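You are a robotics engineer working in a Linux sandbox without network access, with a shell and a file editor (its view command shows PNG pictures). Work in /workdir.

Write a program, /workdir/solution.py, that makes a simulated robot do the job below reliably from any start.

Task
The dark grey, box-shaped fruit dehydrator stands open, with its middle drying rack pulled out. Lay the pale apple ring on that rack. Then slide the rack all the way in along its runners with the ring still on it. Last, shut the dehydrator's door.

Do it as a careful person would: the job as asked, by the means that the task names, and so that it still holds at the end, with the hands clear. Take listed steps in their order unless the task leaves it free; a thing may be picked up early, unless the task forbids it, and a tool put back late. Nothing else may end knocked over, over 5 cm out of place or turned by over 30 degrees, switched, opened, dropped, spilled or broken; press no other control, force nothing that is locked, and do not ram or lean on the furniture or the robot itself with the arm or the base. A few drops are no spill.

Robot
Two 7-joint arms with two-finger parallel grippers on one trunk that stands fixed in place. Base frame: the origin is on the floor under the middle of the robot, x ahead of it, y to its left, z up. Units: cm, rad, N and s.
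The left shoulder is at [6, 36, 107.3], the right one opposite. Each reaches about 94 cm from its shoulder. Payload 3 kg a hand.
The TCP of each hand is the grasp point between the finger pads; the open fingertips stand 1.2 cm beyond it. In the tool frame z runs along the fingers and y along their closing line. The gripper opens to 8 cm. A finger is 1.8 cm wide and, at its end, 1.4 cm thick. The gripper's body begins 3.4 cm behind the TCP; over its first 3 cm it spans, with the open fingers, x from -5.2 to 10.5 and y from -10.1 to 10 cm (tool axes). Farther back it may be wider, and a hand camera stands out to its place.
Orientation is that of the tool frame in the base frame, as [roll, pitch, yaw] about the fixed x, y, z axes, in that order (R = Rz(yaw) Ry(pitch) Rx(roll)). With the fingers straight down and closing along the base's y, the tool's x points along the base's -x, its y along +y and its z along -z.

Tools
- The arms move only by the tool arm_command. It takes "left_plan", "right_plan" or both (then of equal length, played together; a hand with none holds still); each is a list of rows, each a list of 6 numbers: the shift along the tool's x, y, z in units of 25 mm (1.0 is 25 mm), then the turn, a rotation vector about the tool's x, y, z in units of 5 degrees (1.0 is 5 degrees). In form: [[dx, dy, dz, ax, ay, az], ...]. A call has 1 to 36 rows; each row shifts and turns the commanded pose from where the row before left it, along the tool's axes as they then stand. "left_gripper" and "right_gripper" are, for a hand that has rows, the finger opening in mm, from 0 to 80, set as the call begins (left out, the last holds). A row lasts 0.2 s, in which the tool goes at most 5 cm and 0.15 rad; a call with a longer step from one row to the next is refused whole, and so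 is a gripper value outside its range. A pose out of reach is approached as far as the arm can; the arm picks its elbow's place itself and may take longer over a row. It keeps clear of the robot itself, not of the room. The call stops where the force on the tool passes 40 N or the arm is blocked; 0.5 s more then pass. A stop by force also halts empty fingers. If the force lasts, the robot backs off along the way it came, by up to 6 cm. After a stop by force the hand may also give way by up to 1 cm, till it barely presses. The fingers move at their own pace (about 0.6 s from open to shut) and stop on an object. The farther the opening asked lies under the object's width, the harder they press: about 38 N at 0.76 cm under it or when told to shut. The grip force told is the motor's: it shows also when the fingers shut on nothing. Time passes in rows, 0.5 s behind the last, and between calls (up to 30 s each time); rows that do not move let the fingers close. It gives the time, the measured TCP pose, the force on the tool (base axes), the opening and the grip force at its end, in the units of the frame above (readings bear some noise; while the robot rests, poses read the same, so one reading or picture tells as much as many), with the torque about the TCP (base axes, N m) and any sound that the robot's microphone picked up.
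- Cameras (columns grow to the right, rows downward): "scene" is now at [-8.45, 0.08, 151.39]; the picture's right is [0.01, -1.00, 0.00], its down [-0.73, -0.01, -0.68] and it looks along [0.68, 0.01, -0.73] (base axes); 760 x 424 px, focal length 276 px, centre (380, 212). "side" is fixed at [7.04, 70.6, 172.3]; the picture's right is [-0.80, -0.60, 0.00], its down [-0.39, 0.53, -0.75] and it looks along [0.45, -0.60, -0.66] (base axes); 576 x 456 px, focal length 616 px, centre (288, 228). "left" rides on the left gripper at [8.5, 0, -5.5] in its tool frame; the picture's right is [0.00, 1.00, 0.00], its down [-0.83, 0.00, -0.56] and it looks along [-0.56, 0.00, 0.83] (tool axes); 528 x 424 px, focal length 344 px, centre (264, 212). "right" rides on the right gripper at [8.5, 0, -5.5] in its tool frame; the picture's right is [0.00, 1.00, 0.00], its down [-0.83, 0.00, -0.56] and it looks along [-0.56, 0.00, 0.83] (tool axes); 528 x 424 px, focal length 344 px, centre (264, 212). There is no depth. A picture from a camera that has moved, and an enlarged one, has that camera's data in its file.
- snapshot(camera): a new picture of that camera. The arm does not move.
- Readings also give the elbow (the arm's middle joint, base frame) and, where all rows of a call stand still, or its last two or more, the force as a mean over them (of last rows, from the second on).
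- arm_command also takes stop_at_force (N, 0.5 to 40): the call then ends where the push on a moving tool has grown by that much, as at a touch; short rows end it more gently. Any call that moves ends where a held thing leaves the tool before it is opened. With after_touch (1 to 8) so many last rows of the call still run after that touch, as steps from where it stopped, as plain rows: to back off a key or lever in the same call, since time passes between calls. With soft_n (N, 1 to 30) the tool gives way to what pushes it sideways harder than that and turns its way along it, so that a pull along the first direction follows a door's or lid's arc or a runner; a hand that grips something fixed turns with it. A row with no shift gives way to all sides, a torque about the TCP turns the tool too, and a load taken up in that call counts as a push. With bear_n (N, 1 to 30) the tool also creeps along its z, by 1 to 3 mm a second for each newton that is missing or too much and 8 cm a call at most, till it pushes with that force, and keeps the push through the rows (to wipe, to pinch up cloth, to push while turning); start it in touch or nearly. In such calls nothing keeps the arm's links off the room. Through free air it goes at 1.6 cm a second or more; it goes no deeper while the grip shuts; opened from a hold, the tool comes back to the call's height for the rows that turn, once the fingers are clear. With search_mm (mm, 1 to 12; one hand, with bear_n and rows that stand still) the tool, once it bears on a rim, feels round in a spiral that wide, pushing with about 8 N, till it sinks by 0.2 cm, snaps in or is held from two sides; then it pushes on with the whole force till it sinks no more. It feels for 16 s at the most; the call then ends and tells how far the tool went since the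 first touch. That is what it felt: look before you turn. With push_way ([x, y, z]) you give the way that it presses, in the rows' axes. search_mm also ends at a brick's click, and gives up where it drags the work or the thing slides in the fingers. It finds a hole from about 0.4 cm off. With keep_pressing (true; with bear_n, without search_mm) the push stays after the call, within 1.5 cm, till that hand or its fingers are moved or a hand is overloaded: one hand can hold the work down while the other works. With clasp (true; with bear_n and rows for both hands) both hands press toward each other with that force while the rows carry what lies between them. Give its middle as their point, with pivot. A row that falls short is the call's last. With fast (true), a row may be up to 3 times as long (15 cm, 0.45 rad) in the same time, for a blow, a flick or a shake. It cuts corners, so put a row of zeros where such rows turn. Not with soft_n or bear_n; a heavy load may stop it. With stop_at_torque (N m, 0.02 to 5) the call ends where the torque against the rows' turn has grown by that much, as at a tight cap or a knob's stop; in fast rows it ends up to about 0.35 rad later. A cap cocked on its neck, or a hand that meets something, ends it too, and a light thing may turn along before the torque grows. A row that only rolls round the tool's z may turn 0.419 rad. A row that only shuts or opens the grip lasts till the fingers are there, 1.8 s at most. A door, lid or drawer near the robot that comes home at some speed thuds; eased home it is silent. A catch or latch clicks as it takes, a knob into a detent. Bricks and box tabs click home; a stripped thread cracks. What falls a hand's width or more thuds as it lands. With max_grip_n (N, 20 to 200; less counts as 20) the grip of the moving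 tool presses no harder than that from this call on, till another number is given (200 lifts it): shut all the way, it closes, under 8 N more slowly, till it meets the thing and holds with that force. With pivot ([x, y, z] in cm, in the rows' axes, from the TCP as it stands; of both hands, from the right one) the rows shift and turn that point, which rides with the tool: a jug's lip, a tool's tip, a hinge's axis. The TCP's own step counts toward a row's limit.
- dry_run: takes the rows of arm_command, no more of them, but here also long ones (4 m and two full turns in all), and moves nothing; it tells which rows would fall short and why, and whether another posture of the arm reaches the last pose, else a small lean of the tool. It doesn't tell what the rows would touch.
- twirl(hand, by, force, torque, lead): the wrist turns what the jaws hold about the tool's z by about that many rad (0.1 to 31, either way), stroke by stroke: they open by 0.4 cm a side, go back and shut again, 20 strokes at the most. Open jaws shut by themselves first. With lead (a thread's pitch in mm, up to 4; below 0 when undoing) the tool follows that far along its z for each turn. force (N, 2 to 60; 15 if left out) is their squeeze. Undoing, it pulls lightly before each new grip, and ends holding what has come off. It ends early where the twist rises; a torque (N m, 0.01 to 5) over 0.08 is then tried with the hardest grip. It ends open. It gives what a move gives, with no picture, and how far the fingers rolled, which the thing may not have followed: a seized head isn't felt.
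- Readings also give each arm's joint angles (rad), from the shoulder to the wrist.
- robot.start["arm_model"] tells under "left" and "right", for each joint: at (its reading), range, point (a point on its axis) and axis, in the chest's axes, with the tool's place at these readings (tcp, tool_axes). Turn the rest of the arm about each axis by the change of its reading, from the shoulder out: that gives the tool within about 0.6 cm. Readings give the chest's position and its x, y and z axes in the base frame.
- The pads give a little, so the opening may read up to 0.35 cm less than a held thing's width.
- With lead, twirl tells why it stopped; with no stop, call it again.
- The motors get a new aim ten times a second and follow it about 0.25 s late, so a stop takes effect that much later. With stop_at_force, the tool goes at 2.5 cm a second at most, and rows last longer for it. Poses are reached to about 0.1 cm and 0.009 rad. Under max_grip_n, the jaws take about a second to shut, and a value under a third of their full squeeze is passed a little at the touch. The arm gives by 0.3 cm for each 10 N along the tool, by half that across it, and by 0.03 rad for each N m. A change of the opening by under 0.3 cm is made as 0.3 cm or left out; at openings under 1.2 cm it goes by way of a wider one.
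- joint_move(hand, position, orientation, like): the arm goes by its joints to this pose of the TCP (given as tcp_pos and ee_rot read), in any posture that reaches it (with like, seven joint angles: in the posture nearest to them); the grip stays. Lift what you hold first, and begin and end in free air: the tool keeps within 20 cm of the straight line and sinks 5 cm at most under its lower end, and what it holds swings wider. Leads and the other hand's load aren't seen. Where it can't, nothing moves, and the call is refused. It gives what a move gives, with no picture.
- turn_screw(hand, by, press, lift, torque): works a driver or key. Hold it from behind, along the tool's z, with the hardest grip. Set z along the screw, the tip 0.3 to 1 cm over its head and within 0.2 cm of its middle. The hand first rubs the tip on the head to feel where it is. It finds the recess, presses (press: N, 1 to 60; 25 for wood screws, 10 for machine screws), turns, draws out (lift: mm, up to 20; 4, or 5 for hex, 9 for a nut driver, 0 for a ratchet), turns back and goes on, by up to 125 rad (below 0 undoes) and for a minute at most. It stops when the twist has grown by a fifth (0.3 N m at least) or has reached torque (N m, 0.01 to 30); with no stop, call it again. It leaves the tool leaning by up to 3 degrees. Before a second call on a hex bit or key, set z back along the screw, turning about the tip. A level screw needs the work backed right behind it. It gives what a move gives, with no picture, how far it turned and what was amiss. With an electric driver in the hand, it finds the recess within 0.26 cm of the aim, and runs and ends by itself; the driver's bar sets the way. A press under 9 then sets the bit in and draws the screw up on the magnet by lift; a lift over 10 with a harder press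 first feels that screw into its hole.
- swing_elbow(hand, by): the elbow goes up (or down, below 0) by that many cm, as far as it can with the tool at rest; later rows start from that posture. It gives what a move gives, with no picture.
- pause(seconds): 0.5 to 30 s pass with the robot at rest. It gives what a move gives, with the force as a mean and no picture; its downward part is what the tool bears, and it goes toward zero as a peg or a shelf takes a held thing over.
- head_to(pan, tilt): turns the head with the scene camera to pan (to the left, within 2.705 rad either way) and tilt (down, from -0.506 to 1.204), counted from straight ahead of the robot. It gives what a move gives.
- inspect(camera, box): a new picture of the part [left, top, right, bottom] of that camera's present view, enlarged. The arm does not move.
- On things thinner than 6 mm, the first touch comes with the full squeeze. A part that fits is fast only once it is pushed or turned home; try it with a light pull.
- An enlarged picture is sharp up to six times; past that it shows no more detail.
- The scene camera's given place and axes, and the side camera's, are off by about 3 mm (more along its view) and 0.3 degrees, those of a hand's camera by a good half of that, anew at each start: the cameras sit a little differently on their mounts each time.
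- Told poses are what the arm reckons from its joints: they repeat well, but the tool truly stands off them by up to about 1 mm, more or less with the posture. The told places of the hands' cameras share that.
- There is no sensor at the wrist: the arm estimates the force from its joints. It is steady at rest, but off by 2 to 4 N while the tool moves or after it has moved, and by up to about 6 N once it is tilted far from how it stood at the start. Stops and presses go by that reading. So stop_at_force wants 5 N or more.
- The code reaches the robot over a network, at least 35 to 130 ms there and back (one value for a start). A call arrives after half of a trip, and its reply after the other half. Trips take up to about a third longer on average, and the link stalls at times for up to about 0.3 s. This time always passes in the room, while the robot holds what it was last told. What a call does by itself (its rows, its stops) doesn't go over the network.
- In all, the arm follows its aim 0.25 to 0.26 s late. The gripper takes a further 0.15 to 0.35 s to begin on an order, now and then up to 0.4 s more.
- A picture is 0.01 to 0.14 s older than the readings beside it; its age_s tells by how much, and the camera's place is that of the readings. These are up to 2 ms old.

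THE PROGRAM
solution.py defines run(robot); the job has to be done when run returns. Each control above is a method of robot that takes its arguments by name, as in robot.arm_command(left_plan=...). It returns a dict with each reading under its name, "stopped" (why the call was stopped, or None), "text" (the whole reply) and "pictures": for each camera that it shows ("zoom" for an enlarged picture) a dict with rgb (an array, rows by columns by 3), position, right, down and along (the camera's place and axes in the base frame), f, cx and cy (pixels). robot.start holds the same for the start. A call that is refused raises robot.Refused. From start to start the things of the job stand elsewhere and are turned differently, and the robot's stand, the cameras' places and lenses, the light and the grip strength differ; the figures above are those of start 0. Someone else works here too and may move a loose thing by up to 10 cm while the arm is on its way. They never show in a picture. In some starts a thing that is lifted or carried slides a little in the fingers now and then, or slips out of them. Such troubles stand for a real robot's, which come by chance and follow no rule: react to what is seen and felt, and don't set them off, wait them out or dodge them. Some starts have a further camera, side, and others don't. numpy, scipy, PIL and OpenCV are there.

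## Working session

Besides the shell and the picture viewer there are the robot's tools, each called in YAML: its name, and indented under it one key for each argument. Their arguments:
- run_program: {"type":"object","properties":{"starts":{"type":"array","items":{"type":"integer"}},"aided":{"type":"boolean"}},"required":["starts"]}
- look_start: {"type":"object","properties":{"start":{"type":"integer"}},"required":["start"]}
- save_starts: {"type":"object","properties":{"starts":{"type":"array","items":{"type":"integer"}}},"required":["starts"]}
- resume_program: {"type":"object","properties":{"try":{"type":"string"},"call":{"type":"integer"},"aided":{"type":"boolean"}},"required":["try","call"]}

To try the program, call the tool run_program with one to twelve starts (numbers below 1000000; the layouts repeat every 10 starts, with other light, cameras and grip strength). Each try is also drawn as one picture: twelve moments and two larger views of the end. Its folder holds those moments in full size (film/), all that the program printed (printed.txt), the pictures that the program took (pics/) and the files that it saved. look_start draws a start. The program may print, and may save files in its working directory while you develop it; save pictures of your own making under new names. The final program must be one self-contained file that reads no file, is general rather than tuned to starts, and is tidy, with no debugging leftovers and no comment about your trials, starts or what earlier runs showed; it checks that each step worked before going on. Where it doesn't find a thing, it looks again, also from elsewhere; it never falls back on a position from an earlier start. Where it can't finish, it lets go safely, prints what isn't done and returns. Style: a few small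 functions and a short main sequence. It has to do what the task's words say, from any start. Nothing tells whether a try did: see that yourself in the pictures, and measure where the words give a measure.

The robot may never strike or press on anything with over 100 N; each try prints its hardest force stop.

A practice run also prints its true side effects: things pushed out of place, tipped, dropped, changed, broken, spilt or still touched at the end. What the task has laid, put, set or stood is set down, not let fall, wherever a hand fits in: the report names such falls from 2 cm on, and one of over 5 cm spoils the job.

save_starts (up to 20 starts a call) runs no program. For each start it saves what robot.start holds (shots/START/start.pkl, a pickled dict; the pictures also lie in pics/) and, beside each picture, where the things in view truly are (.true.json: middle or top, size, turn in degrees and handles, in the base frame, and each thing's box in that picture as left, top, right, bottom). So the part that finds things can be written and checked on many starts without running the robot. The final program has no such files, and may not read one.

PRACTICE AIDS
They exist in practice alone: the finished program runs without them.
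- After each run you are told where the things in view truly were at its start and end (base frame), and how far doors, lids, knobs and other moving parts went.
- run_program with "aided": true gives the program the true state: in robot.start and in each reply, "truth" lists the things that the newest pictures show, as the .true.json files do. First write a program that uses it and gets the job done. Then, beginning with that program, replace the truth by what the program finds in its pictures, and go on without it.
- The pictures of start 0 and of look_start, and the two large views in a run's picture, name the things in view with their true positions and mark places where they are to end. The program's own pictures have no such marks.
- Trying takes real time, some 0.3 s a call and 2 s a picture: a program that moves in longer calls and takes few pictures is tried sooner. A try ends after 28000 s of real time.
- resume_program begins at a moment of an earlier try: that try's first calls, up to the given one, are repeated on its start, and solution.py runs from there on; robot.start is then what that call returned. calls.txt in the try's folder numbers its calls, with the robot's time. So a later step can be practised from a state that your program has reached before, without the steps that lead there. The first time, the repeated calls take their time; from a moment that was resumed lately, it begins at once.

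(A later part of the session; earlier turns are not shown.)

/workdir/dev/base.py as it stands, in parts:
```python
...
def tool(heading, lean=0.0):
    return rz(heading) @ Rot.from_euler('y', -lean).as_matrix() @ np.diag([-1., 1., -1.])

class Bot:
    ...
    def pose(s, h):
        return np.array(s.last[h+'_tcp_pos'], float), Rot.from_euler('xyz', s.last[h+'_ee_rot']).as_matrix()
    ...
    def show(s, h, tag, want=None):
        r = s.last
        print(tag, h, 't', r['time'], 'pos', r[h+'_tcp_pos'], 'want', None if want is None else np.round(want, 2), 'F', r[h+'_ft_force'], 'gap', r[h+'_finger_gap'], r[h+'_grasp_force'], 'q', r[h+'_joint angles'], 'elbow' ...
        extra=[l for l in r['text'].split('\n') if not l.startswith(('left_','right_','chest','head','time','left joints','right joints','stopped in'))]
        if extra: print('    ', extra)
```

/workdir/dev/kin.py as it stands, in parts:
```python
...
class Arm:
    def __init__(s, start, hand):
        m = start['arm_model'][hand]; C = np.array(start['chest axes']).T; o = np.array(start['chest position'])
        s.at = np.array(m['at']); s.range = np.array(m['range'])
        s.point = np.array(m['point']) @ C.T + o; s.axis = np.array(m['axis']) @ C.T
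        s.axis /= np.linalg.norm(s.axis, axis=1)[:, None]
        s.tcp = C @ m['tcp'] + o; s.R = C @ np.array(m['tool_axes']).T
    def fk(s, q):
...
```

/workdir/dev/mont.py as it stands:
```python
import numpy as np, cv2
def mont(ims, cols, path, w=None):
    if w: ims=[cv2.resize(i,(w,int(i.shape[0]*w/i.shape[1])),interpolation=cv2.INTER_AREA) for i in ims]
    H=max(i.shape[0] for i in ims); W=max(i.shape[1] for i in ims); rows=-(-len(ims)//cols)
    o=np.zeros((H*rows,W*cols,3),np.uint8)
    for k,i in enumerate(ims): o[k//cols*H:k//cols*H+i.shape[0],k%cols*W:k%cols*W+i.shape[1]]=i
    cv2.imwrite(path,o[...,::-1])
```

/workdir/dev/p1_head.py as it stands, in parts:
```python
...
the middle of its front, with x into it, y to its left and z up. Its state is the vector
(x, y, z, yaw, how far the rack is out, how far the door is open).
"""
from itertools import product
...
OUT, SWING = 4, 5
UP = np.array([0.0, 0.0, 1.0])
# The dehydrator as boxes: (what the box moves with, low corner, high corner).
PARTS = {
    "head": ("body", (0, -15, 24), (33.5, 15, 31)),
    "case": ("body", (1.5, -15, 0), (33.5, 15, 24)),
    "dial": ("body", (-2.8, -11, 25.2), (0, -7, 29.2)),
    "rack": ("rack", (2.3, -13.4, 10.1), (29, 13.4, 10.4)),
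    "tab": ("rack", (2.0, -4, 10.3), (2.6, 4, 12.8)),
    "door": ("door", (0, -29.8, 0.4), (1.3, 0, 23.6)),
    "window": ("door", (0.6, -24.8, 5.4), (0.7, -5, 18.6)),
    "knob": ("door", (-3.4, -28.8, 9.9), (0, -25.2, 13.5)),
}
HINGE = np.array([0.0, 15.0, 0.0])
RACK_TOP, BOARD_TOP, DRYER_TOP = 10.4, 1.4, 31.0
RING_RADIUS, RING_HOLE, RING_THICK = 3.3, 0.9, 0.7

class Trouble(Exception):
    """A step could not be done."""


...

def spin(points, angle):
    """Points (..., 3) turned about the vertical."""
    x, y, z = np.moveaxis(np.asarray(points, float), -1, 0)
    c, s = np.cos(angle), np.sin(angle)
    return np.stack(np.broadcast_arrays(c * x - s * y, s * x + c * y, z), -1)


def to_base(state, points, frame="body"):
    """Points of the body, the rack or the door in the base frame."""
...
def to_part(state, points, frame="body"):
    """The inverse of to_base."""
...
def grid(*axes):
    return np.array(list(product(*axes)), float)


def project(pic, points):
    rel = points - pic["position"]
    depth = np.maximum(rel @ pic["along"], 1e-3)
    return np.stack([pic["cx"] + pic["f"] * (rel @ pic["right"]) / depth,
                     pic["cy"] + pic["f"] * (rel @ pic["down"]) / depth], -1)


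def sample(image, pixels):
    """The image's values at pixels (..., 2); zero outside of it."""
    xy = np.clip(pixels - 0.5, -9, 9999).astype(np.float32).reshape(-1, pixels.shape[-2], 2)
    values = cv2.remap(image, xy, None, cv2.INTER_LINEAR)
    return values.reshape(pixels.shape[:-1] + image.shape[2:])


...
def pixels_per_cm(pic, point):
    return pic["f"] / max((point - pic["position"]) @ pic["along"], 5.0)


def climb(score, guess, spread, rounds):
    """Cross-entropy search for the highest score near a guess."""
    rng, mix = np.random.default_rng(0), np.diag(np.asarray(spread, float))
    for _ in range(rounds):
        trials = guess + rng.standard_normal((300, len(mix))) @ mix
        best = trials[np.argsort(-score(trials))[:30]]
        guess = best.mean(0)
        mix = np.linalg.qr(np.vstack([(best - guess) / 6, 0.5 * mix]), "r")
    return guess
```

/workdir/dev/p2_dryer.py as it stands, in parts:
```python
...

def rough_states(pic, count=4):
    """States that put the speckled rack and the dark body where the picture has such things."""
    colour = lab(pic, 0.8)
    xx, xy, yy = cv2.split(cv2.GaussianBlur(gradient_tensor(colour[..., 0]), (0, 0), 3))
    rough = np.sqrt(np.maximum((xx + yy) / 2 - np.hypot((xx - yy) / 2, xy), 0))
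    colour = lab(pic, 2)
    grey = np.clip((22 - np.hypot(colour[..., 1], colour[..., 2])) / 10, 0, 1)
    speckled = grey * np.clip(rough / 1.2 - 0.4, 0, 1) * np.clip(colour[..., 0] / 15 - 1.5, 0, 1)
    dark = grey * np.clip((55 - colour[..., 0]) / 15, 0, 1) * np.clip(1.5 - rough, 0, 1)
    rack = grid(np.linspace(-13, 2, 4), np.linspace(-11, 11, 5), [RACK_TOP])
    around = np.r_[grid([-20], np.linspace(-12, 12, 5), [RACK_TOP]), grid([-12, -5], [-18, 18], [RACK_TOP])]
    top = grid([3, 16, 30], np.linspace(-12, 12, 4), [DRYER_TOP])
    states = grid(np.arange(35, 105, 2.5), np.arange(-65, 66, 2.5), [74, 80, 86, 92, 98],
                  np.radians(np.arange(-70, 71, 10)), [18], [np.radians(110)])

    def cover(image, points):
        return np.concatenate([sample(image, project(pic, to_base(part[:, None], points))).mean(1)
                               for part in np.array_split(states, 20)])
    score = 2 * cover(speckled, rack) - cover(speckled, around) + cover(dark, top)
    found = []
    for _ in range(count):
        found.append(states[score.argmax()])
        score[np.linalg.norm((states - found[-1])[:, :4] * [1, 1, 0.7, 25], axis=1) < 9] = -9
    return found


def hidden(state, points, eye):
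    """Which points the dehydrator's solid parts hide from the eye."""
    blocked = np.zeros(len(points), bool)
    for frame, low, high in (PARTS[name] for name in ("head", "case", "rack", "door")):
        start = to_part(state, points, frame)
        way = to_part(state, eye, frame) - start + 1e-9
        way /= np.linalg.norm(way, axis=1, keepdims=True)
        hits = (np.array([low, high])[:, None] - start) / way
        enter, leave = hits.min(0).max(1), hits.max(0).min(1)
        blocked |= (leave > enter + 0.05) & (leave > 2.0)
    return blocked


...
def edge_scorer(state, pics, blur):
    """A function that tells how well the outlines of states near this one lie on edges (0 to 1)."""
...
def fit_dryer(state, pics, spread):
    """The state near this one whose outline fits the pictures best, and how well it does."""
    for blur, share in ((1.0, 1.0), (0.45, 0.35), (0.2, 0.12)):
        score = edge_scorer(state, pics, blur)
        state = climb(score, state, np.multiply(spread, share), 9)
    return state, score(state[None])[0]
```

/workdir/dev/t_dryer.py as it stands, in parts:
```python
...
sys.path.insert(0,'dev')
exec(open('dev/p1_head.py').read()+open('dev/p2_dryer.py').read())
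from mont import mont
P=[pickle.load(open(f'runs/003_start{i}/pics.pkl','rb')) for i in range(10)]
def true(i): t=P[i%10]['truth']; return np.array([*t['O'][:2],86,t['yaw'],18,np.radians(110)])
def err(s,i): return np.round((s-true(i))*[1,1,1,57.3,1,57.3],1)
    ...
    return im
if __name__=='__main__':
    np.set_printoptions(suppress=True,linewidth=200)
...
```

View /workdir/pics/a.png

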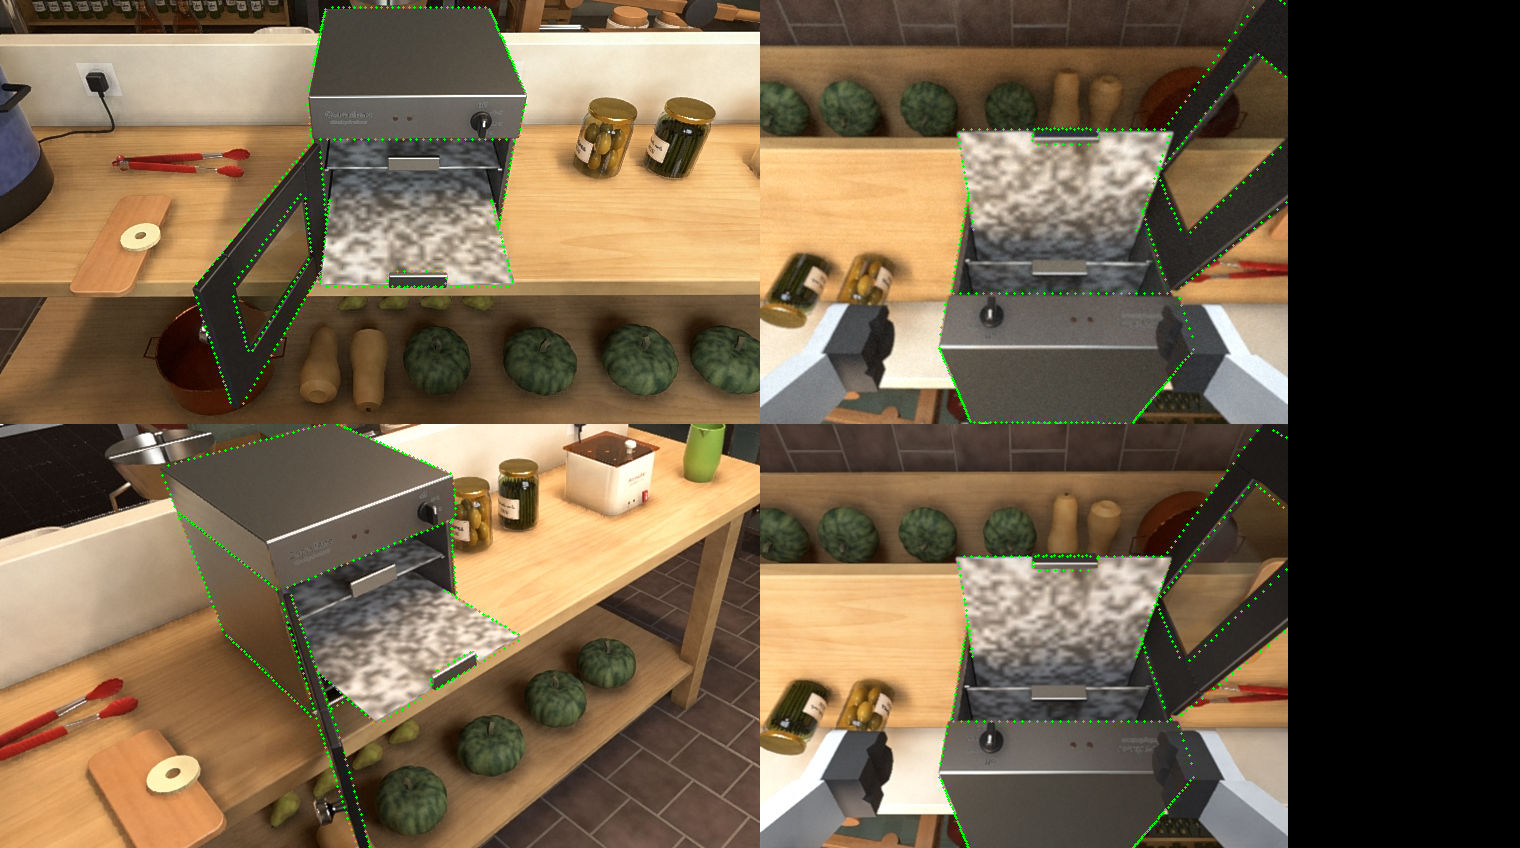

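```bash
cd /workdir; cat > dev/calib.py <<'E'
exec(open('dev/t_dryer.py').read().split("if __name__")[0])
np.set_printoptions(suppress=True,linewidth=200)
V=[]
for i in range(10):
    for k in ('zoom','front','ringfar'):
        if k=='ringfar' and i not in (3,5,6): continue
        pic=P[i][k]; s=true(i)
        sc=edge_scorer(s,[pic],0.25)
        B=np.zeros((2,6)); B[0,:3]=pic['right']; B[1,:3]=pic['down']
        d=climb(lambda t: sc(s+t@B),np.zeros(2),[.4,.4],6)
        V.append((s+d@B,pic))
import copy
_gt=gradient_tensor; _lab=lab; cache={}
def lab(pic,sigma):
    key=(id(pic))
    if key not in cache: cache[key]=_gt(_lab(pic,sigma))
    return cache[key]
def gradient_tensor(x): return x
def total(): return np.mean([edge_scorer(s,[p],0.15)(s[None])[0] for s,p in V])
for name,side,ax in [('head',1,2),('head',2,2),('case',1,0),('rack',1,0),('rack',1,1),('rack',2,1),('rack',2,2),('rack',1,2),('tab',1,0),('tab',2,0),('tab',1,2),('tab',2,2),('door',1,0),('door',2,0),('door',1,1),('door',2,1),('door',1,2),('door',2,2),('window',1,0),('window',2,0),('window',1,1),('window',2,1),('window',1,2),('window',2,2)]:
    old=PARTS[name]; res=[]; ds=np.arange(-0.9,0.91,0.3)
    for d in ds:
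        n=[old[0],list(old[1]),list(old[2])]; n[side][ax]+=d
        if n[1][ax]>=n[2][ax]: res.append(0); continue
        PARTS[name]=tuple(n); res.append(total())
    PARTS[name]=old
    print(name,side,ax,old[side][ax],'best %+.1f'%ds[np.argmax(res)],np.round((np.array(res)-res[3]).clip(-.099)*1000).astype(int))
E
python3 dev/calib.py
```

```text
head 1 2 24 best +0.3 [-19 -17 -16   0   9 -12 -21]
head 2 2 31 best -0.0 [-46 -29  -2   0 -23 -42 -49]
case 1 0 1.5 best +0.3 [-12  -7  -3   0   2  -1  -4]
rack 1 0 2.3 best -0.0 [-26 -25 -13   0  -6 -20 -21]
rack 1 1 -13.4 best -0.3 [-12  -9   1   0  -9 -15 -17]
rack 2 1 13.4 best -0.0 [-28 -26 -23   0  -4 -24 -25]
rack 2 2 10.4 best +0.3 [-99 -99 -99   0   3   0  -8]
rack 1 2 10.1 best -0.0 [-24 -19  -8   0 -32 -99 -99]
tab 1 0 2.0 best -0.0 [ -8  -6  -1   0  -4  -7 -99]
tab 2 0 2.6 best -0.3 [-99 -99   3   0  -1  -1  -2]
tab 1 2 10.3 best -0.3 [-7 -2  1  0 -2 -5 -7]
tab 2 2 12.8 best -0.9 [ 9  6  3  0 -1 -1 -2]
door 1 0 0 best +0.3 [-30 -29 -26   0  15  -4 -10]
door 2 0 1.3 best -0.0 [-33 -35 -11   0 -15 -21 -15]
door 1 1 -29.8 best +0.3 [-6 -4 -4  0  2 -1 -4]
door 2 1 0 best -0.0 [-13 -11  -3   0  -1  -3  -3]
door 1 2 0.4 best +0.3 [-21 -15  -7   0   1  -4  -9]
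door 2 2 23.6 best -0.3 [ -2   6  12   0 -17 -21 -22]
window 1 0 0.6 best -0.9 [ 11   7   7   0 -99 -99 -99]
window 2 0 0.7 best -0.0 [-99 -99 -99   0  -4  -2 -18]
window 1 1 -24.8 best +0.3 [-1 -1 -1  0  2  2  1]
window 2 1 -5 best -0.6 [ 6  9  6  0 -4 -4 -6]
window 1 2 5.4 best -0.6 [ 0  1 -4  0 -6 -4 -1]
window 2 2 18.6 best -0.9 [22 11  1  0 -1 -1 -1]
```

```bash
cd /workdir; python3 - <<'E'
s=open('dev/p1_head.py').read()
a=s.index('PARTS = {'); b=s.index('HINGE =')
s=s[:a]+'''PARTS = {
    "head": ("body", (0, -15, 24.15), (33.5, 15, 30.9)),
    "case": ("body", (1.6, -15, 0), (33.5, 15, 24.15)),
    "dial": ("body", (-2.8, -11, 25.2), (0, -7, 29.2)),
    "rack": ("rack", (2.35, -13.5, 10.05), (29, 13.5, 10.4)),
    "tab": ("rack", (2.0, -4, 10.2), (2.4, 4, 12.6)),
    "door": ("door", (0.2, -29.7, 0.6), (1.35, 0, 23.4)),
    "window": ("door", (0.2, -24.5, 5.4), (0.3, -5.4, 18.0)),
    "knob": ("door", (-3.4, -28.8, 9.9), (0, -25.2, 13.5)),
}
'''+s[b:]
open('dev/p1_head.py','w').write(s)
E
sed -i "s/^for name,side,ax in .*/for name,side,ax in [('tab',2,2),('window',1,0),('window',1,1),('window',2,1),('window',1,2),('window',2,2)]:/" dev/calib.py; python3 dev/calib.py
cat > dev/t2.py <<'E'
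exec(open('dev/t_dryer.py').read().split("if __name__")[0])
np.set_printoptions(suppress=True,linewidth=200)
for ks in (['front'],['front','ringfar'],['zoom'],['zoom','front','ringfar']):
    E=[];Q=[]
    for i in range(10):
        s,q=fit_dryer(true(i)+[.8,-.5,-.6,.01,.3,.01],[P[i][k] for k in ks],[1,1,1,.03,.5,.03]); E.append(err(s,i)); Q.append(q)
    print(ks,'mean',np.round(np.mean(E,0),2),'sd',np.round(np.std(E,0),2),'max',np.abs(E).max(0),np.round([min(Q),max(Q)],2))
E
python3 dev/t2.py
```

```text
tab 2 2 12.6 best -0.9 [ 8  6  4  0 -3 -5 -5]
window 1 0 0.2 best -0.3 [  1   0   2   0 -99 -99 -99]
window 1 1 -24.5 best -0.0 [-4 -4 -2  0 -2 -3 -4]
window 2 1 -5.4 best -0.0 [ -9 -11  -6   0  -1  -8 -12]
window 1 2 5.4 best +0.3 [-1  1  0  0  5  4 -2]
window 2 2 18.0 best -0.6 [ 7 11  6  0 -1 -3 -5]
['front'] mean [ 0.08  0.08 -0.05 -0.06  0.15 -0.12] sd [0.21 0.16 0.25 0.21 0.1  0.31] max [0.3 0.3 0.4 0.5 0.3 0.7] [0.36 0.41]
['front', 'ringfar'] mean [-0.12 -0.01  0.05 -0.15 -0.11 -1.12] sd [0.22 0.2  0.28 0.17 0.22 0.86] max [0.5 0.3 0.5 0.4 0.6 2.7] [0.31 0.39]
['zoom'] mean [ 0.67 -0.04 -0.45 -0.46  0.96 -0.27] sd [0.47 0.36 0.4  0.74 0.68 0.6 ] max [1.3 0.8 1.2 2.  1.8 1.5] [0.35 0.52]
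['zoom', 'front', 'ringfar'] mean [ 0.1  -0.02 -0.11 -0.18  0.06 -0.26] sd [0.49 0.16 0.25 0.23 0.14 0.29] max [1.1 0.2 0.4 0.5 0.2 0.8] [0.32 0.4 ]
```

```bash
cd /workdir; python3 - <<'E'
s=open('dev/p1_head.py').read()
s=s.replace('"tab": ("rack", (2.0, -4, 10.2), (2.4, 4, 12.6))','"tab": ("rack", (2.0, -4, 10.2), (2.4, 4, 12.3))')
s=s.replace('(0.2, -24.5, 5.4), (0.3, -5.4, 18.0)','(0.1, -24.5, 5.8), (0.2, -5.4, 17.6)')
s=s.replace('''def spin(points, angle):''','''def stack(*columns):
    return np.stack(np.broadcast_arrays(*columns), -1).astype(float)


def spin(points, angle):''')
s=s.replace("return np.stack(np.broadcast_arrays(c * x - s * y, s * x + c * y, z), -1)","return stack(c * x - s * y, s * x + c * y, z)")
s=s.replace('''def climb(score, guess, spread, rounds):''','''def climb(score, guess, spread, rounds, count=300):''').replace("(300, len(mix))","(count, len(mix))").replace("[:30]]","[:count // 10]]").replace("(best - guess) / 6,","(best - guess) / np.sqrt(1.2 * len(best)),")
open('dev/p1_head.py','w').write(s)
s=open('dev/p2_dryer.py').read()
s=s.replace("rack = grid(np.linspace(-13, 2, 4), np.linspace(-11, 11, 5), [RACK_TOP])","rack = grid([-14, -11, -5, 1], [-12, -9, 0, 9, 12], [RACK_TOP])")
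s=s.replace("grid([-20], np.linspace(-12, 12, 5), [RACK_TOP]), grid([-12, -5], [-18, 18], [RACK_TOP])","grid([-19], np.linspace(-12, 12, 5), [RACK_TOP]), grid([-12, -5], [-16.5, 16.5], [RACK_TOP])")
s=s.replace("top = grid([3, 16, 30], np.linspace(-12, 12, 4), [DRYER_TOP])","top = grid([3, 16, 30], [-13, 0, 13], [DRYER_TOP])")
open('dev/p2_dryer.py','w').write(s)
E
cat > dev/p3_ring.py <<'E'

# ---------------------------------------------------------------- seeing the ring

def circle(radius, count):
    return spin([radius, 0, 0], np.arange(count) * 2 * np.pi / count)


def ring_rim(pic, centres, radius, count):
    """Points round the silhouette of discs whose undersides are centred at centres (n, 3)."""
    offsets = circle(radius, count)
    far_side = (centres - pic["position"]) @ offsets.T > -radius * RING_RADIUS
    return centres[:, None] + offsets + RING_THICK * far_side[..., None] * UP


def ringness(pic, colour, centres):
    """How much each place looks like an evenly pale yellow disc with a hole."""
    def at(points):
        return sample(colour, project(pic, points))
    tops = centres[:, None] + RING_THICK * UP
    flesh = at(tops + np.r_[circle(2.6, 12), circle(1.7, 6)])
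    mean = flesh.mean(1, keepdims=True)
    uneven = np.linalg.norm(flesh - mean, axis=2).mean(1)
    rim = np.sort(np.linalg.norm(at(ring_rim(pic, centres, 4.0, 16)) - mean, axis=2))[:, 3]
    hole = np.linalg.norm(at(tops + circle(0.35, 4)) - mean, axis=2).max(1)
    light, red, yellow = mean[:, 0].T
    pale = (light > 25) & (yellow > 0.1 * light) & (yellow < 0.55 * light) & (red < 0.3 * yellow)
    return pale * np.minimum(rim, 1.5 * hole) / (uneven + 2)


def fit_ring(pic, centre, depth):
    """The ring's place from its rim; depth is how far off the guess may be along the view."""
    view = (centre - pic["position"]) / np.linalg.norm(centre - pic["position"])
    for blur, spread in ((0.25, 0.4), (0.07, 0.15)):
        colour = lab(pic, max(blur * pixels_per_cm(pic, centre), 0.6))

        def score(centres):
            inner, outer = (sample(colour, project(pic, ring_rim(pic, centres, RING_RADIUS + d, 48)))
                            for d in (-blur - 0.05, blur + 0.05))
            return np.sqrt(np.linalg.norm(inner - outer, axis=2)).mean(1)
        axes = np.array([[spread, 0, 0], [0, spread, 0], spread / 0.4 * depth * view])
        centre = centre + climb(lambda t: score(centre + t @ axes), np.zeros(3), np.ones(3), 8) @ axes
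    return centre


def find_ring(pic, dryer):
    """The middle of the ring's underside, or None. It may lie on the board, table, rack or top."""
    places = [grid(np.arange(-14, 36, 0.4), np.arange(-75, 76, 0.4), [0, BOARD_TOP]),
              grid(np.arange(-dryer[OUT], 30 - dryer[OUT], 0.4), np.arange(-14, 14.1, 0.4), [RACK_TOP]),
              grid(np.arange(0, 34, 0.4), np.arange(-15, 15.1, 0.4), [DRYER_TOP])]
    centres = to_base(dryer, np.concatenate(places))
    pixels = project(pic, centres)
    centres = centres[((pixels > 0) & (pixels < pic["rgb"].shape[1::-1])).all(1)]
    if len(centres) == 0:
        return None
    colour = lab(pic, 0.8)
    score = np.concatenate([ringness(pic, colour, centres[i:i + 20000]) for i in range(0, len(centres), 20000)])
    if score.max() < RING_SEEN:
        return None
    centre = centres[score.argmax()]
    return fit_ring(pic, centre, depth=1.2 if pixels_per_cm(pic, centre) > 8 else 0.0)

E
sed -i 's/^RING_RADIUS, RING_HOLE, RING_THICK = .*/RING_RADIUS, RING_THICK = 3.3, 0.7\nRING_SEEN, DRYER_SEEN = 2.5, 0.25  # least scores that count as seen/' dev/p1_head.py
cat > dev/t_ring.py <<'E'
exec(open('dev/t_dryer.py').read().split("if __name__")[0]+open('dev/p3_ring.py').read())
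np.set_printoptions(suppress=True,linewidth=200)
_r=ringness; LOG=[]
def ringness(pic,colour,centres):
    s=_r(pic,colour,centres); LOG.append((centres,s)); return s
def test(pic,i):
    LOG.clear(); ring=P[i%10]['truth']['ring']-[0,0,.35]
    r=find_ring(pic,true(i)+[.3,-.2,.25,0,0,0])
    C=np.concatenate([l[0] for l in LOG]); S=np.concatenate([l[1] for l in LOG])
    near=np.linalg.norm(project(pic,C)-project(pic,ring),axis=1)<3*pixels_per_cm(pic,ring)
    return '%.1f/%.1f %s'%(S[near].max() if near.any() else 0,S[~near].max(),None if r is None else np.round(r-ring,1))
for i in range(10): print(i,*[k+' '+test(P[i][k],i) for k in ('wide','front','ringfar','ringabove')],sep=' | ')
for i in range(20):
    s=pickle.load(open(f'shots/{i}/start.pkl','rb'))['pictures']
    c=rough_states(s['scene']); fits=[fit_dryer(x,[s['scene']],[2,2,2,.08,.5,.08]) for x in c]; b=max(fits,key=lambda f:f[1])
    print(i,*[k+' '+test(s[k],i) for k in ('scene','left')],'rough',err(c[0],i)[:4],np.round([f[1] for f in fits],2),err(b[0],i)[:4],sep='|')
E
time python3 dev/t_ring.py
```

```text
0 | wide 9.5/1.5 [-0.8 -0.5  0.3] | front 0.0/2.2 None | ringfar 14.7/0.7 [ 0.6  0.  -1.1] | ringabove 15.0/0.7 [-0.1  0.1  0.1]
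1 | wide 9.7/1.4 [ 1.6  0.6 -1.1] | front 0.0/1.9 None | ringfar 16.2/0.7 [ 0.8  0.  -1.1] | ringabove 15.0/0.7 [ 0.2  0.  -0.1]
2 | wide 9.4/1.3 [-0.2  0.7 -1.1] | front 0.0/1.9 None | ringfar 14.2/0.6 [ 0.5  0.3 -1.1] | ringabove 13.5/0.5 [-0.1  0.2  0. ]
3 | wide 7.3/1.7 [ 2.2  0.9 -1.1] | front 0.7/2.4 None | ringfar 8.2/1.4 [ 0.5 -0.3 -1.1] | ringabove 8.6/1.0 [-0.2 -0.2  0.3]
4 | wide 9.5/1.3 [ 2.1  0.8 -1.1] | front 0.0/1.4 None | ringfar 14.3/1.0 [ 0.6 -0.1 -1.1] | ringabove 14.7/0.9 [-0.1 -0.1  0.4]
5 | wide 1.0/1.2 None | front 0.8/1.6 None | ringfar 4.9/1.9 [ 0.6 -0.1 -1.1] | ringabove 4.8/0.5 [ 0.  -0.1 -0.2]
6 | wide 6.7/1.4 [-0.3  0.1  0.3] | front 0.8/1.6 None | ringfar 5.8/1.4 [ 0.5  0.  -1.1] | ringabove 5.8/0.7 [ 0.2 -0.2 -0.4]
7 | wide 7.7/1.5 [ 0.  -1.1  0.3] | front 0.0/1.7 None | ringfar 11.7/0.7 [ 0.8 -0.3 -1.1] | ringabove 11.0/0.6 [ 0.1 -0.3  0.3]
8 | wide 9.2/1.7 [ 0.9  0.7 -1.1] | front 1.1/1.5 None | ringfar 15.0/0.9 [ 0.1 -0.2  0.3] | ringabove 15.4/0.9 [ 0.2 -0.1 -0.1]
9 | wide 9.9/1.7 [ 1.2  0.  -1.1] | front 1.4/2.0 None | ringfar 16.3/0.9 [ 0.9 -0.1 -1.1] | ringabove 14.7/0.9 [ 0.9 -0.2 -1.1]
0|scene 8.1/1.5 [ 0.7  0.4 -1.1]|left 14.3/1.3 [0.1 0.1 0.1]|rough|[ 4.  0. -6.  0.]|[0.38 0.2  0.2  0.38]|[ 0.4  0.  -0.5  0. ]
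1|scene 10.7/1.3 [-0.3  0.1  0.3]|left 18.3/1.8 [ 1.1  0.6 -1.1]|rough|[ 6.5 -2.5 -6.   0. ]|[0.36 0.29 0.36 0.36]|[ 0.7 -0.1 -0.2 -0. ]
2|scene 7.6/1.2 [-1.7 -0.5  0.3]|left 14.3/0.7 [-0.1  0.4 -0.1]|rough|[ 4.  0. -6.  0.]|[0.37 0.18 0.22 0.37]|[-0.2  0.4 -0.9 -0.1]
3|scene 3.4/1.3 [ 2.   0.7 -1.1]|left 7.8/1.8 [-0.1 -0.2  0.2]|rough|[ 6.5  0.  -6.   0. ]|[0.38 0.15 0.32 0.36]|[ 0.3 -0.1  0.1 -0.4]
4|scene 9.1/1.4 [ 1.8  0.6 -1.1]|left 15.0/1.2 [ 0.3  0.6 -1.1]|rough|[ 6.5  0.  -6.   0. ]|[0.37 0.19 0.17 0.21]|[ 0.3 -0.2  0.  -0.8]
5|scene 0.0/1.2 None|left 4.9/1.3 [ 1.   0.1 -1.1]|rough|[ 6.5  2.5 -6.  10. ]|[0.34 0.19 0.34 0.14]|[ 0.7  0.3  0.  -0.4]
6|scene 6.9/1.4 [-0.3  0.2  0.3]|left 7.2/1.5 [ 0.4 -0.1 -1.1]|rough|[ 7.9  2.3 -6.  -5. ]|[0.28 0.2  0.28 0.19]|[ 0.9  0.8 -0.6  0.1]
7|scene 6.2/1.2 [ 1.8  0.5 -1.1]|left 11.5/0.8 [ 1.2  0.8 -1.1]|rough|[ 11.5  -2.5 -12.    0. ]|[0.33 0.33 0.33 0.17]|[ 0.8  0.1 -0.3 -0.1]
8|scene 8.8/1.8 [-0.5 -0.5  0.3]|left 0.0/1.4 None|rough|[ 15.4  -0.6 -12.   -5. ]|[0.21 0.27 0.27 0.21]|[ 1.   0.1 -0.9  0.2]
9|scene 9.8/1.5 [-0.9 -0.2  0.3]|left 13.4/2.1 [-0.  -0.2  0.3]|rough|[ 6.5 -2.5 -6.   0. ]|[0.29 0.21 0.29 0.31]|[ 0.4 -0.2 -0.9 -0.5]
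10|scene 10.1/1.6 [-0.5 -0.3  0.3]|left 16.1/1.1 [ 0.8 -0.1 -1.1]|rough|[ 4.  0. -6.  0.]|[0.38 0.18 0.17 0.18]|[ 0.6  0.1 -0.6 -0. ]
11|scene 9.3/1.2 [ 1.8  0.2 -1.1]|left 16.9/1.2 [-0.1  0.2  0.3]|rough|[ 9.  -2.5 -6.   0. ]|[0.35 0.18 0.35 0.35]|[ 1.2 -0.3 -0.3  0.2]
12|scene 8.8/1.3 [ 1.6  0.7 -1.1]|left 14.6/0.9 [ 0.4  0.3 -1.1]|rough|[ 6.5  0.  -6.   0. ]|[0.36 0.36 0.21 0.22]|[ 0.1 -0.4  0.2 -0.2]
13|scene 7.2/1.4 [ 1.1  0.5 -1.1]|left 8.9/1.3 [ 0.8 -0.1 -1.1]|rough|[ 4.  0. -6.  0.]|[0.39 0.28 0.28 0.2 ]|[ 0.2 -0.1 -0.2  0.4]
14|scene 9.3/1.3 [-0.4 -0.2  0.3]|left 13.3/0.5 [0.1 0.1 0. ]|rough|[ 6.5  0.  -6.   0. ]|[0.44 0.23 0.32 0.44]|[ 0.1 -0.2 -0.3 -0.2]
15|scene 0.0/1.2 None|left 6.4/1.6 [ 1.5  0.1 -1.1]|rough|[ 6.5  0.  -6.   0. ]|[0.41 0.39 0.37 0.14]|[ 0.6  0.1 -0.3 -0.3]
16|scene 5.6/1.2 [-0.1 -0.1  0.3]|left 6.9/1.7 [ 0.6  0.2 -0.5]|rough|[ 12.9   2.3 -12.    5. ]|[0.18 0.25 0.2  0.25]|[ 0.9 -0.1 -0.9 -0.2]
17|scene 6.9/0.9 [0.  0.1 0.3]|left 12.2/1.0 [ 0.8  0.6 -1.1]|rough|[ 11.5   2.5 -12.    0. ]|[0.21 0.32 0.32 0.19]|[ 0.3  0.3 -0.3 -0.6]
18|scene 9.6/1.5 [ 1.4  0.5 -1.1]|left 1.0/1.3 None|rough|[ 17.9  -0.6 -12.   -5. ]|[0.22 0.29 0.22 0.29]|[ 0.8 -0.2 -0.2 -0. ]
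19|scene 6.8/1.3 [ 3.3  0.4 -1.1]|left 15.4/1.1 [ 1.3 -0.1 -1.1]|rough|[ 6.5 -2.5 -6.   0. ]|[0.26 0.17 0.24 0.16]|[ 1.1 -0.5  0.  -2. ]
real	1m44.223s
user	1m59.906s
sys	0m3.319s
```

```bash
cd /workdir; python3 - <<'E'
s=open('dev/p2_dryer.py').read()
s=s.replace("def rough_states(pic, count=4):","def rough_states(pic):")
s=s.replace('"""States that put the speckled rack and the dark body where the picture has such things."""','"""For each worktop height, the state that best covers a speckled rack and a dark top."""')
a=s.index("    states = grid(np.arange(35"); b=s.index("def hidden")
s=s[:a]+'''    found = []
    for height in range(74, 99, 6):
        states = grid(np.arange(30, 105, 2.5), np.arange(-65, 66, 2.5), [height],
                      np.radians(np.arange(-72, 73, 9)), [18], [np.radians(110)])
        cover = [sample(image, project(pic, to_base(states[:, None], points))).mean(1)
                 for image, points in ((speckled, rack), (speckled, around), (dark, top))]
        found.append(states[np.argmax(2 * cover[0] - cover[1] + cover[2])])
    return found


'''+s[b:]
s=s.replace('''    xy = np.clip''','''    xy = np.clip''')
open('dev/p2_dryer.py','w').write(s)
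s=open('dev/p1_head.py').read()
s=s.replace("RING_SEEN, DRYER_SEEN = 2.5, 0.25","RING_SEEN, DRYER_SEEN = 3.0, 0.22")
s=s.replace('''    xy = np.clip(pixels - 0.5, -9, 9999).astype(np.float32).reshape(-1, pixels.shape[-2], 2)
    values = cv2.remap(image, xy, None, cv2.INTER_LINEAR)
''','''    xy = np.clip(pixels - 0.5, -9, 9999).astype(np.float32).reshape(-1, pixels.shape[-2], 2)
    values = np.concatenate([cv2.remap(image, xy[i:i + 30000], None, cv2.INTER_LINEAR)
                             for i in range(0, len(xy), 30000)])
''')
s=s.replace('''(x, y, z, yaw, how far the rack is out, how far the door is open).
''','''(x, y, z, yaw, how far the rack is out, how far the door is open). A key of a route is
(x, y, z, heading, lean) of the tool, followed by the rack's and the door's state there.
''')
open('dev/p1_head.py','w').write(s)
E
cat > dev/p4_arm.py <<'E'

# ---------------------------------------------------------------- planning routes

def tool_axes(heading, lean):
    """The tool's rotation with level jaws and the fingers leaning from straight down toward the heading."""
    c, s = np.cos(lean), np.sin(lean)
    return np.stack([spin(axis, heading) for axis in (stack(-c, 0, -s), stack(0, 1, 0 * c), stack(s, 0, -c))], -1)


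def key(dryer, point, heading, lean, frame="body"):
    """A key from a point and a heading given in one of the dehydrator's frames."""
    heading = heading + dryer[..., 3] - (frame == "door") * dryer[..., SWING]
    return stack(*to_base(dryer, np.asarray(point, float), frame).T, heading, lean, dryer[..., OUT], dryer[..., SWING])


def shifted(keys, back=0.0, up=0.0):
    """Keys drawn back along the fingers and raised."""
    heading, lean = keys[..., 3], keys[..., 4]
    out = back * np.sin(lean)
    return keys + stack(-out * np.cos(heading), -out * np.sin(heading), back * np.cos(lean) + up, 0, 0, 0, 0)


def changed(dryer, index, value):
    return stack(*(value if i == index else column for i, column in enumerate(dryer.T)))


class Arm:
    """An arm's kinematics, for many postures at once, with spheres that wrap its links."""

    def __init__(self, start, hand):
        model, chest = start["arm_model"][hand], np.array(start["chest axes"])
        self.at, self.limits = np.array(model["at"]), np.array(model["range"]).T
        self.limits[0, 3] = 0.55  # the elbow is straight a little below this
        self.points = np.array(model["point"]) @ chest + start["chest position"]
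        self.axes = np.array(model["axis"]) @ chest
        self.tcp = np.array(model["tcp"]) @ chest + start["chest position"]
        self.tool = (np.array(model["tool_axes"]) @ chest).T
        wrist, inward = self.points[4], self.axes[5] * (1 if hand == "right" else -1)
        fore = self.axes[4] * np.sign(self.axes[4] @ (wrist - self.points[3]))
        forearm = np.array([(32, 0, 7), (25, 0, 6.3), (19, 3, 6.5), (13, 7, 5.2), (7, 8, 5.2), (0, 8, 5.5), (0, 0, 5.8)])
        hand_parts = np.r_[grid([-5.2, 3.3], np.linspace(-10, 10, 7), [-3.4, -6.4, -9.4], [0]),
                           [(8.5, 0, -5.5, 2.8), (5, 0, -12, 3.2), (0, 0, -13, 4.8), (0, 0, -19, 5.2), (0, 0, -24, 5.2)],
                           FINGERS]
        self.forearm = wrist - forearm[:, :1] * fore + forearm[:, 1:2] * inward
        self.hand = self.tcp + hand_parts[:, :3] @ self.tool.T
        self.radii = np.r_[forearm[:, 2], hand_parts[:, 3]]

    def forward(self, angles):
        """The TCP, the tool's axes, the Jacobian and the spheres' centres."""
        turn, shift = np.tile(np.eye(3), (len(angles), 1, 1)), np.zeros((len(angles), 3))
        points, axes, links = [], [], []
        for point, axis, angle in zip(self.points, self.axes, (angles - self.at).T):
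            points.append(turn @ point + shift)
            axes.append(turn @ axis)
            turn = turn @ Rotation.from_rotvec(np.outer(angle, axis)).as_matrix()
            shift = points[-1] - turn @ point
            links.append((turn.transpose(0, 2, 1), shift[:, None]))
        tcp, axes = turn @ self.tcp + shift, np.stack(axes, 1)
        jacobian = np.dstack([np.cross(axes, tcp[:, None] - np.stack(points, 1)) / 100, axes])
        spheres = np.hstack([self.forearm @ links[4][0] + links[4][1], self.hand @ links[6][0] + links[6][1]])
        return tcp, turn @ self.tool, jacobian.transpose(0, 2, 1), spheres

    def track(self, angles, keys):
        """Least joint motion to the keys: the angles, by how many cm they miss, the spheres' centres."""
        goal = tool_axes(keys[:, 3], keys[:, 4])
        for last in (False, False, True):
            tcp, axes, jacobian, spheres = self.forward(angles)
            twist = np.cross(axes, goal, axis=1).sum(2) / 2
            error = np.c_[(keys[:, :3] - tcp) / 100, twist]
            if last:
                return angles, np.linalg.norm(error * [100, 100, 100, 30, 30, 30], axis=1), spheres
            pull = np.linalg.solve(jacobian @ jacobian.transpose(0, 2, 1) + 2e-4 * np.eye(6), error[..., None])
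            angles = np.clip(angles + (jacobian * pull).sum(1).clip(-0.4, 0.4), *(self.limits + [[0.08], [-0.08]]))


def clearance(dryer, keys, points, boxes):
    """How far points (n, m, 3) are outside of the nearest box, with rack and door as at the keys."""
    states = changed(changed(dryer, OUT, keys[:, 5]), SWING, keys[:, 6])[:, None]
    local = {frame: to_part(states, points, frame) for frame in ("body", "rack", "door")}
    nearest = np.full(points.shape[:2], np.inf)
    for frame, low, high in boxes:
        outside = np.maximum(low - local[frame], local[frame] - high)
        nearest = np.minimum(nearest, np.linalg.norm(outside.clip(0), axis=2) + outside.max(2).clip(None, 0))
    return nearest


def rehearse(arm, angles, dryer, routes, boxes):
    """For routes (n, keys, 7): a cost for tightness and length, and whether each can be driven."""
    angles = np.tile(angles, (len(routes), 1))
    cost, sound = np.zeros(len(routes)), np.ones(len(routes), bool)
    for first, second in zip(routes.transpose(1, 0, 2), routes.transpose(1, 0, 2)[1:]):
        length = np.linalg.norm((second - first)[:, :5] * [1, 1, 1, 25, 25], axis=1)
        room, miss = np.full((len(routes), len(arm.radii)), np.inf), np.zeros(len(routes))
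        for share in np.linspace(0, 1, 2 + int(np.median(length) / 4))[1:]:
            keys = first + share * (second - first)
            angles, error, spheres = arm.track(angles, keys)
            room = np.minimum(room, clearance(dryer, keys, spheres, boxes) - arm.radii)
            miss = np.maximum(miss, error)
        body, fingers = room[:, :-len(FINGERS)].min(1), room[:, -len(FINGERS):].min(1)
        strain = (0.25 - np.abs(angles[:, None] - arm.limits).min(1)).clip(0).sum(1)
        cost += (3.5 - body).clip(0) ** 2 + (2.5 - fingers).clip(0) ** 2 + 8 * miss + 3 * strain + length / 60
        sound &= (body > 0.3) & (miss < 0.6)
    return cost, sound


def plan(bot, dryer, hands, route, guess=(), spread=(), avoid=()):
    """Choose a hand and the free numbers of route(*numbers) -> (keys, cost). Gives hand and keys.

    The first key draws the hand back and up from where it is, as far as that needs.
    """
    boxes = [*PARTS.values(), WORKTOP, *avoid]
    options = []
    for hand in hands:
        here, angles = np.r_[bot.pose(hand), dryer[OUT:]], bot.reading[hand + "_joint angles"]

        def judge(trials):
            keys, cost = route(*trials.T[2:])
            lift = shifted(here, *np.abs(trials.T[:2]))
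            routes = np.stack(np.broadcast_arrays(here, lift, *keys), 1)
            effort, sound = rehearse(bot.arms[hand], angles, dryer, routes, boxes)
            return cost + effort + 20 * ~sound, sound, routes
        best = climb(lambda t: -judge(t)[0], np.r_[0, 0, guess], np.r_[12, 12, spread], 8 if len(guess) else 4, 120)
        (cost,), (sound,), (keys,) = judge(best[None])
        if sound:
            options.append((cost, hand, list(keys[1:])))
    if not options:
        raise Trouble("no arm has a clear way there")
    return min(options, key=lambda option: option[0])[1:]

E
python3 - <<'E'
s=open('/workdir/dev/p1_head.py').read()
s=s.replace('''HINGE = np''','''WORKTOP = ("body", (-9, -150, -8), (45, 150, 0))
HINGE = np''')
s=s.replace('''

class Trouble''','''FINGERS = grid3((0, -3.5, 0.2, 1.0), (0, 0, 0.2, 1.0), (0, 3.5, 0.2, 1.0))


class Trouble''').replace("grid3((0, -3.5, 0.2, 1.0), (0, 0, 0.2, 1.0), (0, 3.5, 0.2, 1.0))","[(0, y, 0.2, 1.0) for y in (-3.5, 0, 3.5)]  # spheres (x, y, z, radius) in the tool frame")
open('/workdir/dev/p1_head.py','w').write(s)
E
cat > dev/t_arm.py <<'E'
exec(open('dev/t_dryer.py').read().split("if __name__")[0]+open('dev/p4_arm.py').read())
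st=pickle.load(open('shots/0/start.pkl','rb')); arms={h:Arm(st,h) for h in ('left','right')}
def load(p):
    d=json.load(open(p+'.json')); d={k:(np.array(v) if isinstance(v,list) else v) for k,v in d.items()}; d['rgb']=cv2.imread(p+'.png')[...,::-1].copy(); return d
def ov(pic,qs):
    im=pic['rgb'].copy()
    for h,q in qs.items():
        S=arms[h].forward(np.array([q]))[3][0]
        for s,r in zip(S,arms[h].radii):
            x,y=project(pic,s); cv2.circle(im,(int(x),int(y)),max(1,int(r*pixels_per_cm(pic,s))),(0,255,0),1)
    return im
q0={h:st[h+'_joint angles'] for h in arms}
mont([ov(st['pictures']['scene'],q0),ov(st['pictures']['side'],q0),ov(load('runs/004_start0/pics/044_scene'),{'left':[0.126, 0.314, 0.822, 1.897, -0.955, 0.745, 1.297]}),ov(load('runs/004_start0/pics/054_side'),{'left':[0.229, 0.387, 0.744, 1.78, -1.028, 0.859, 1.449]})],2,'pics/a.png')
E
python3 dev/t_arm.py
```

```text
(no output)
```

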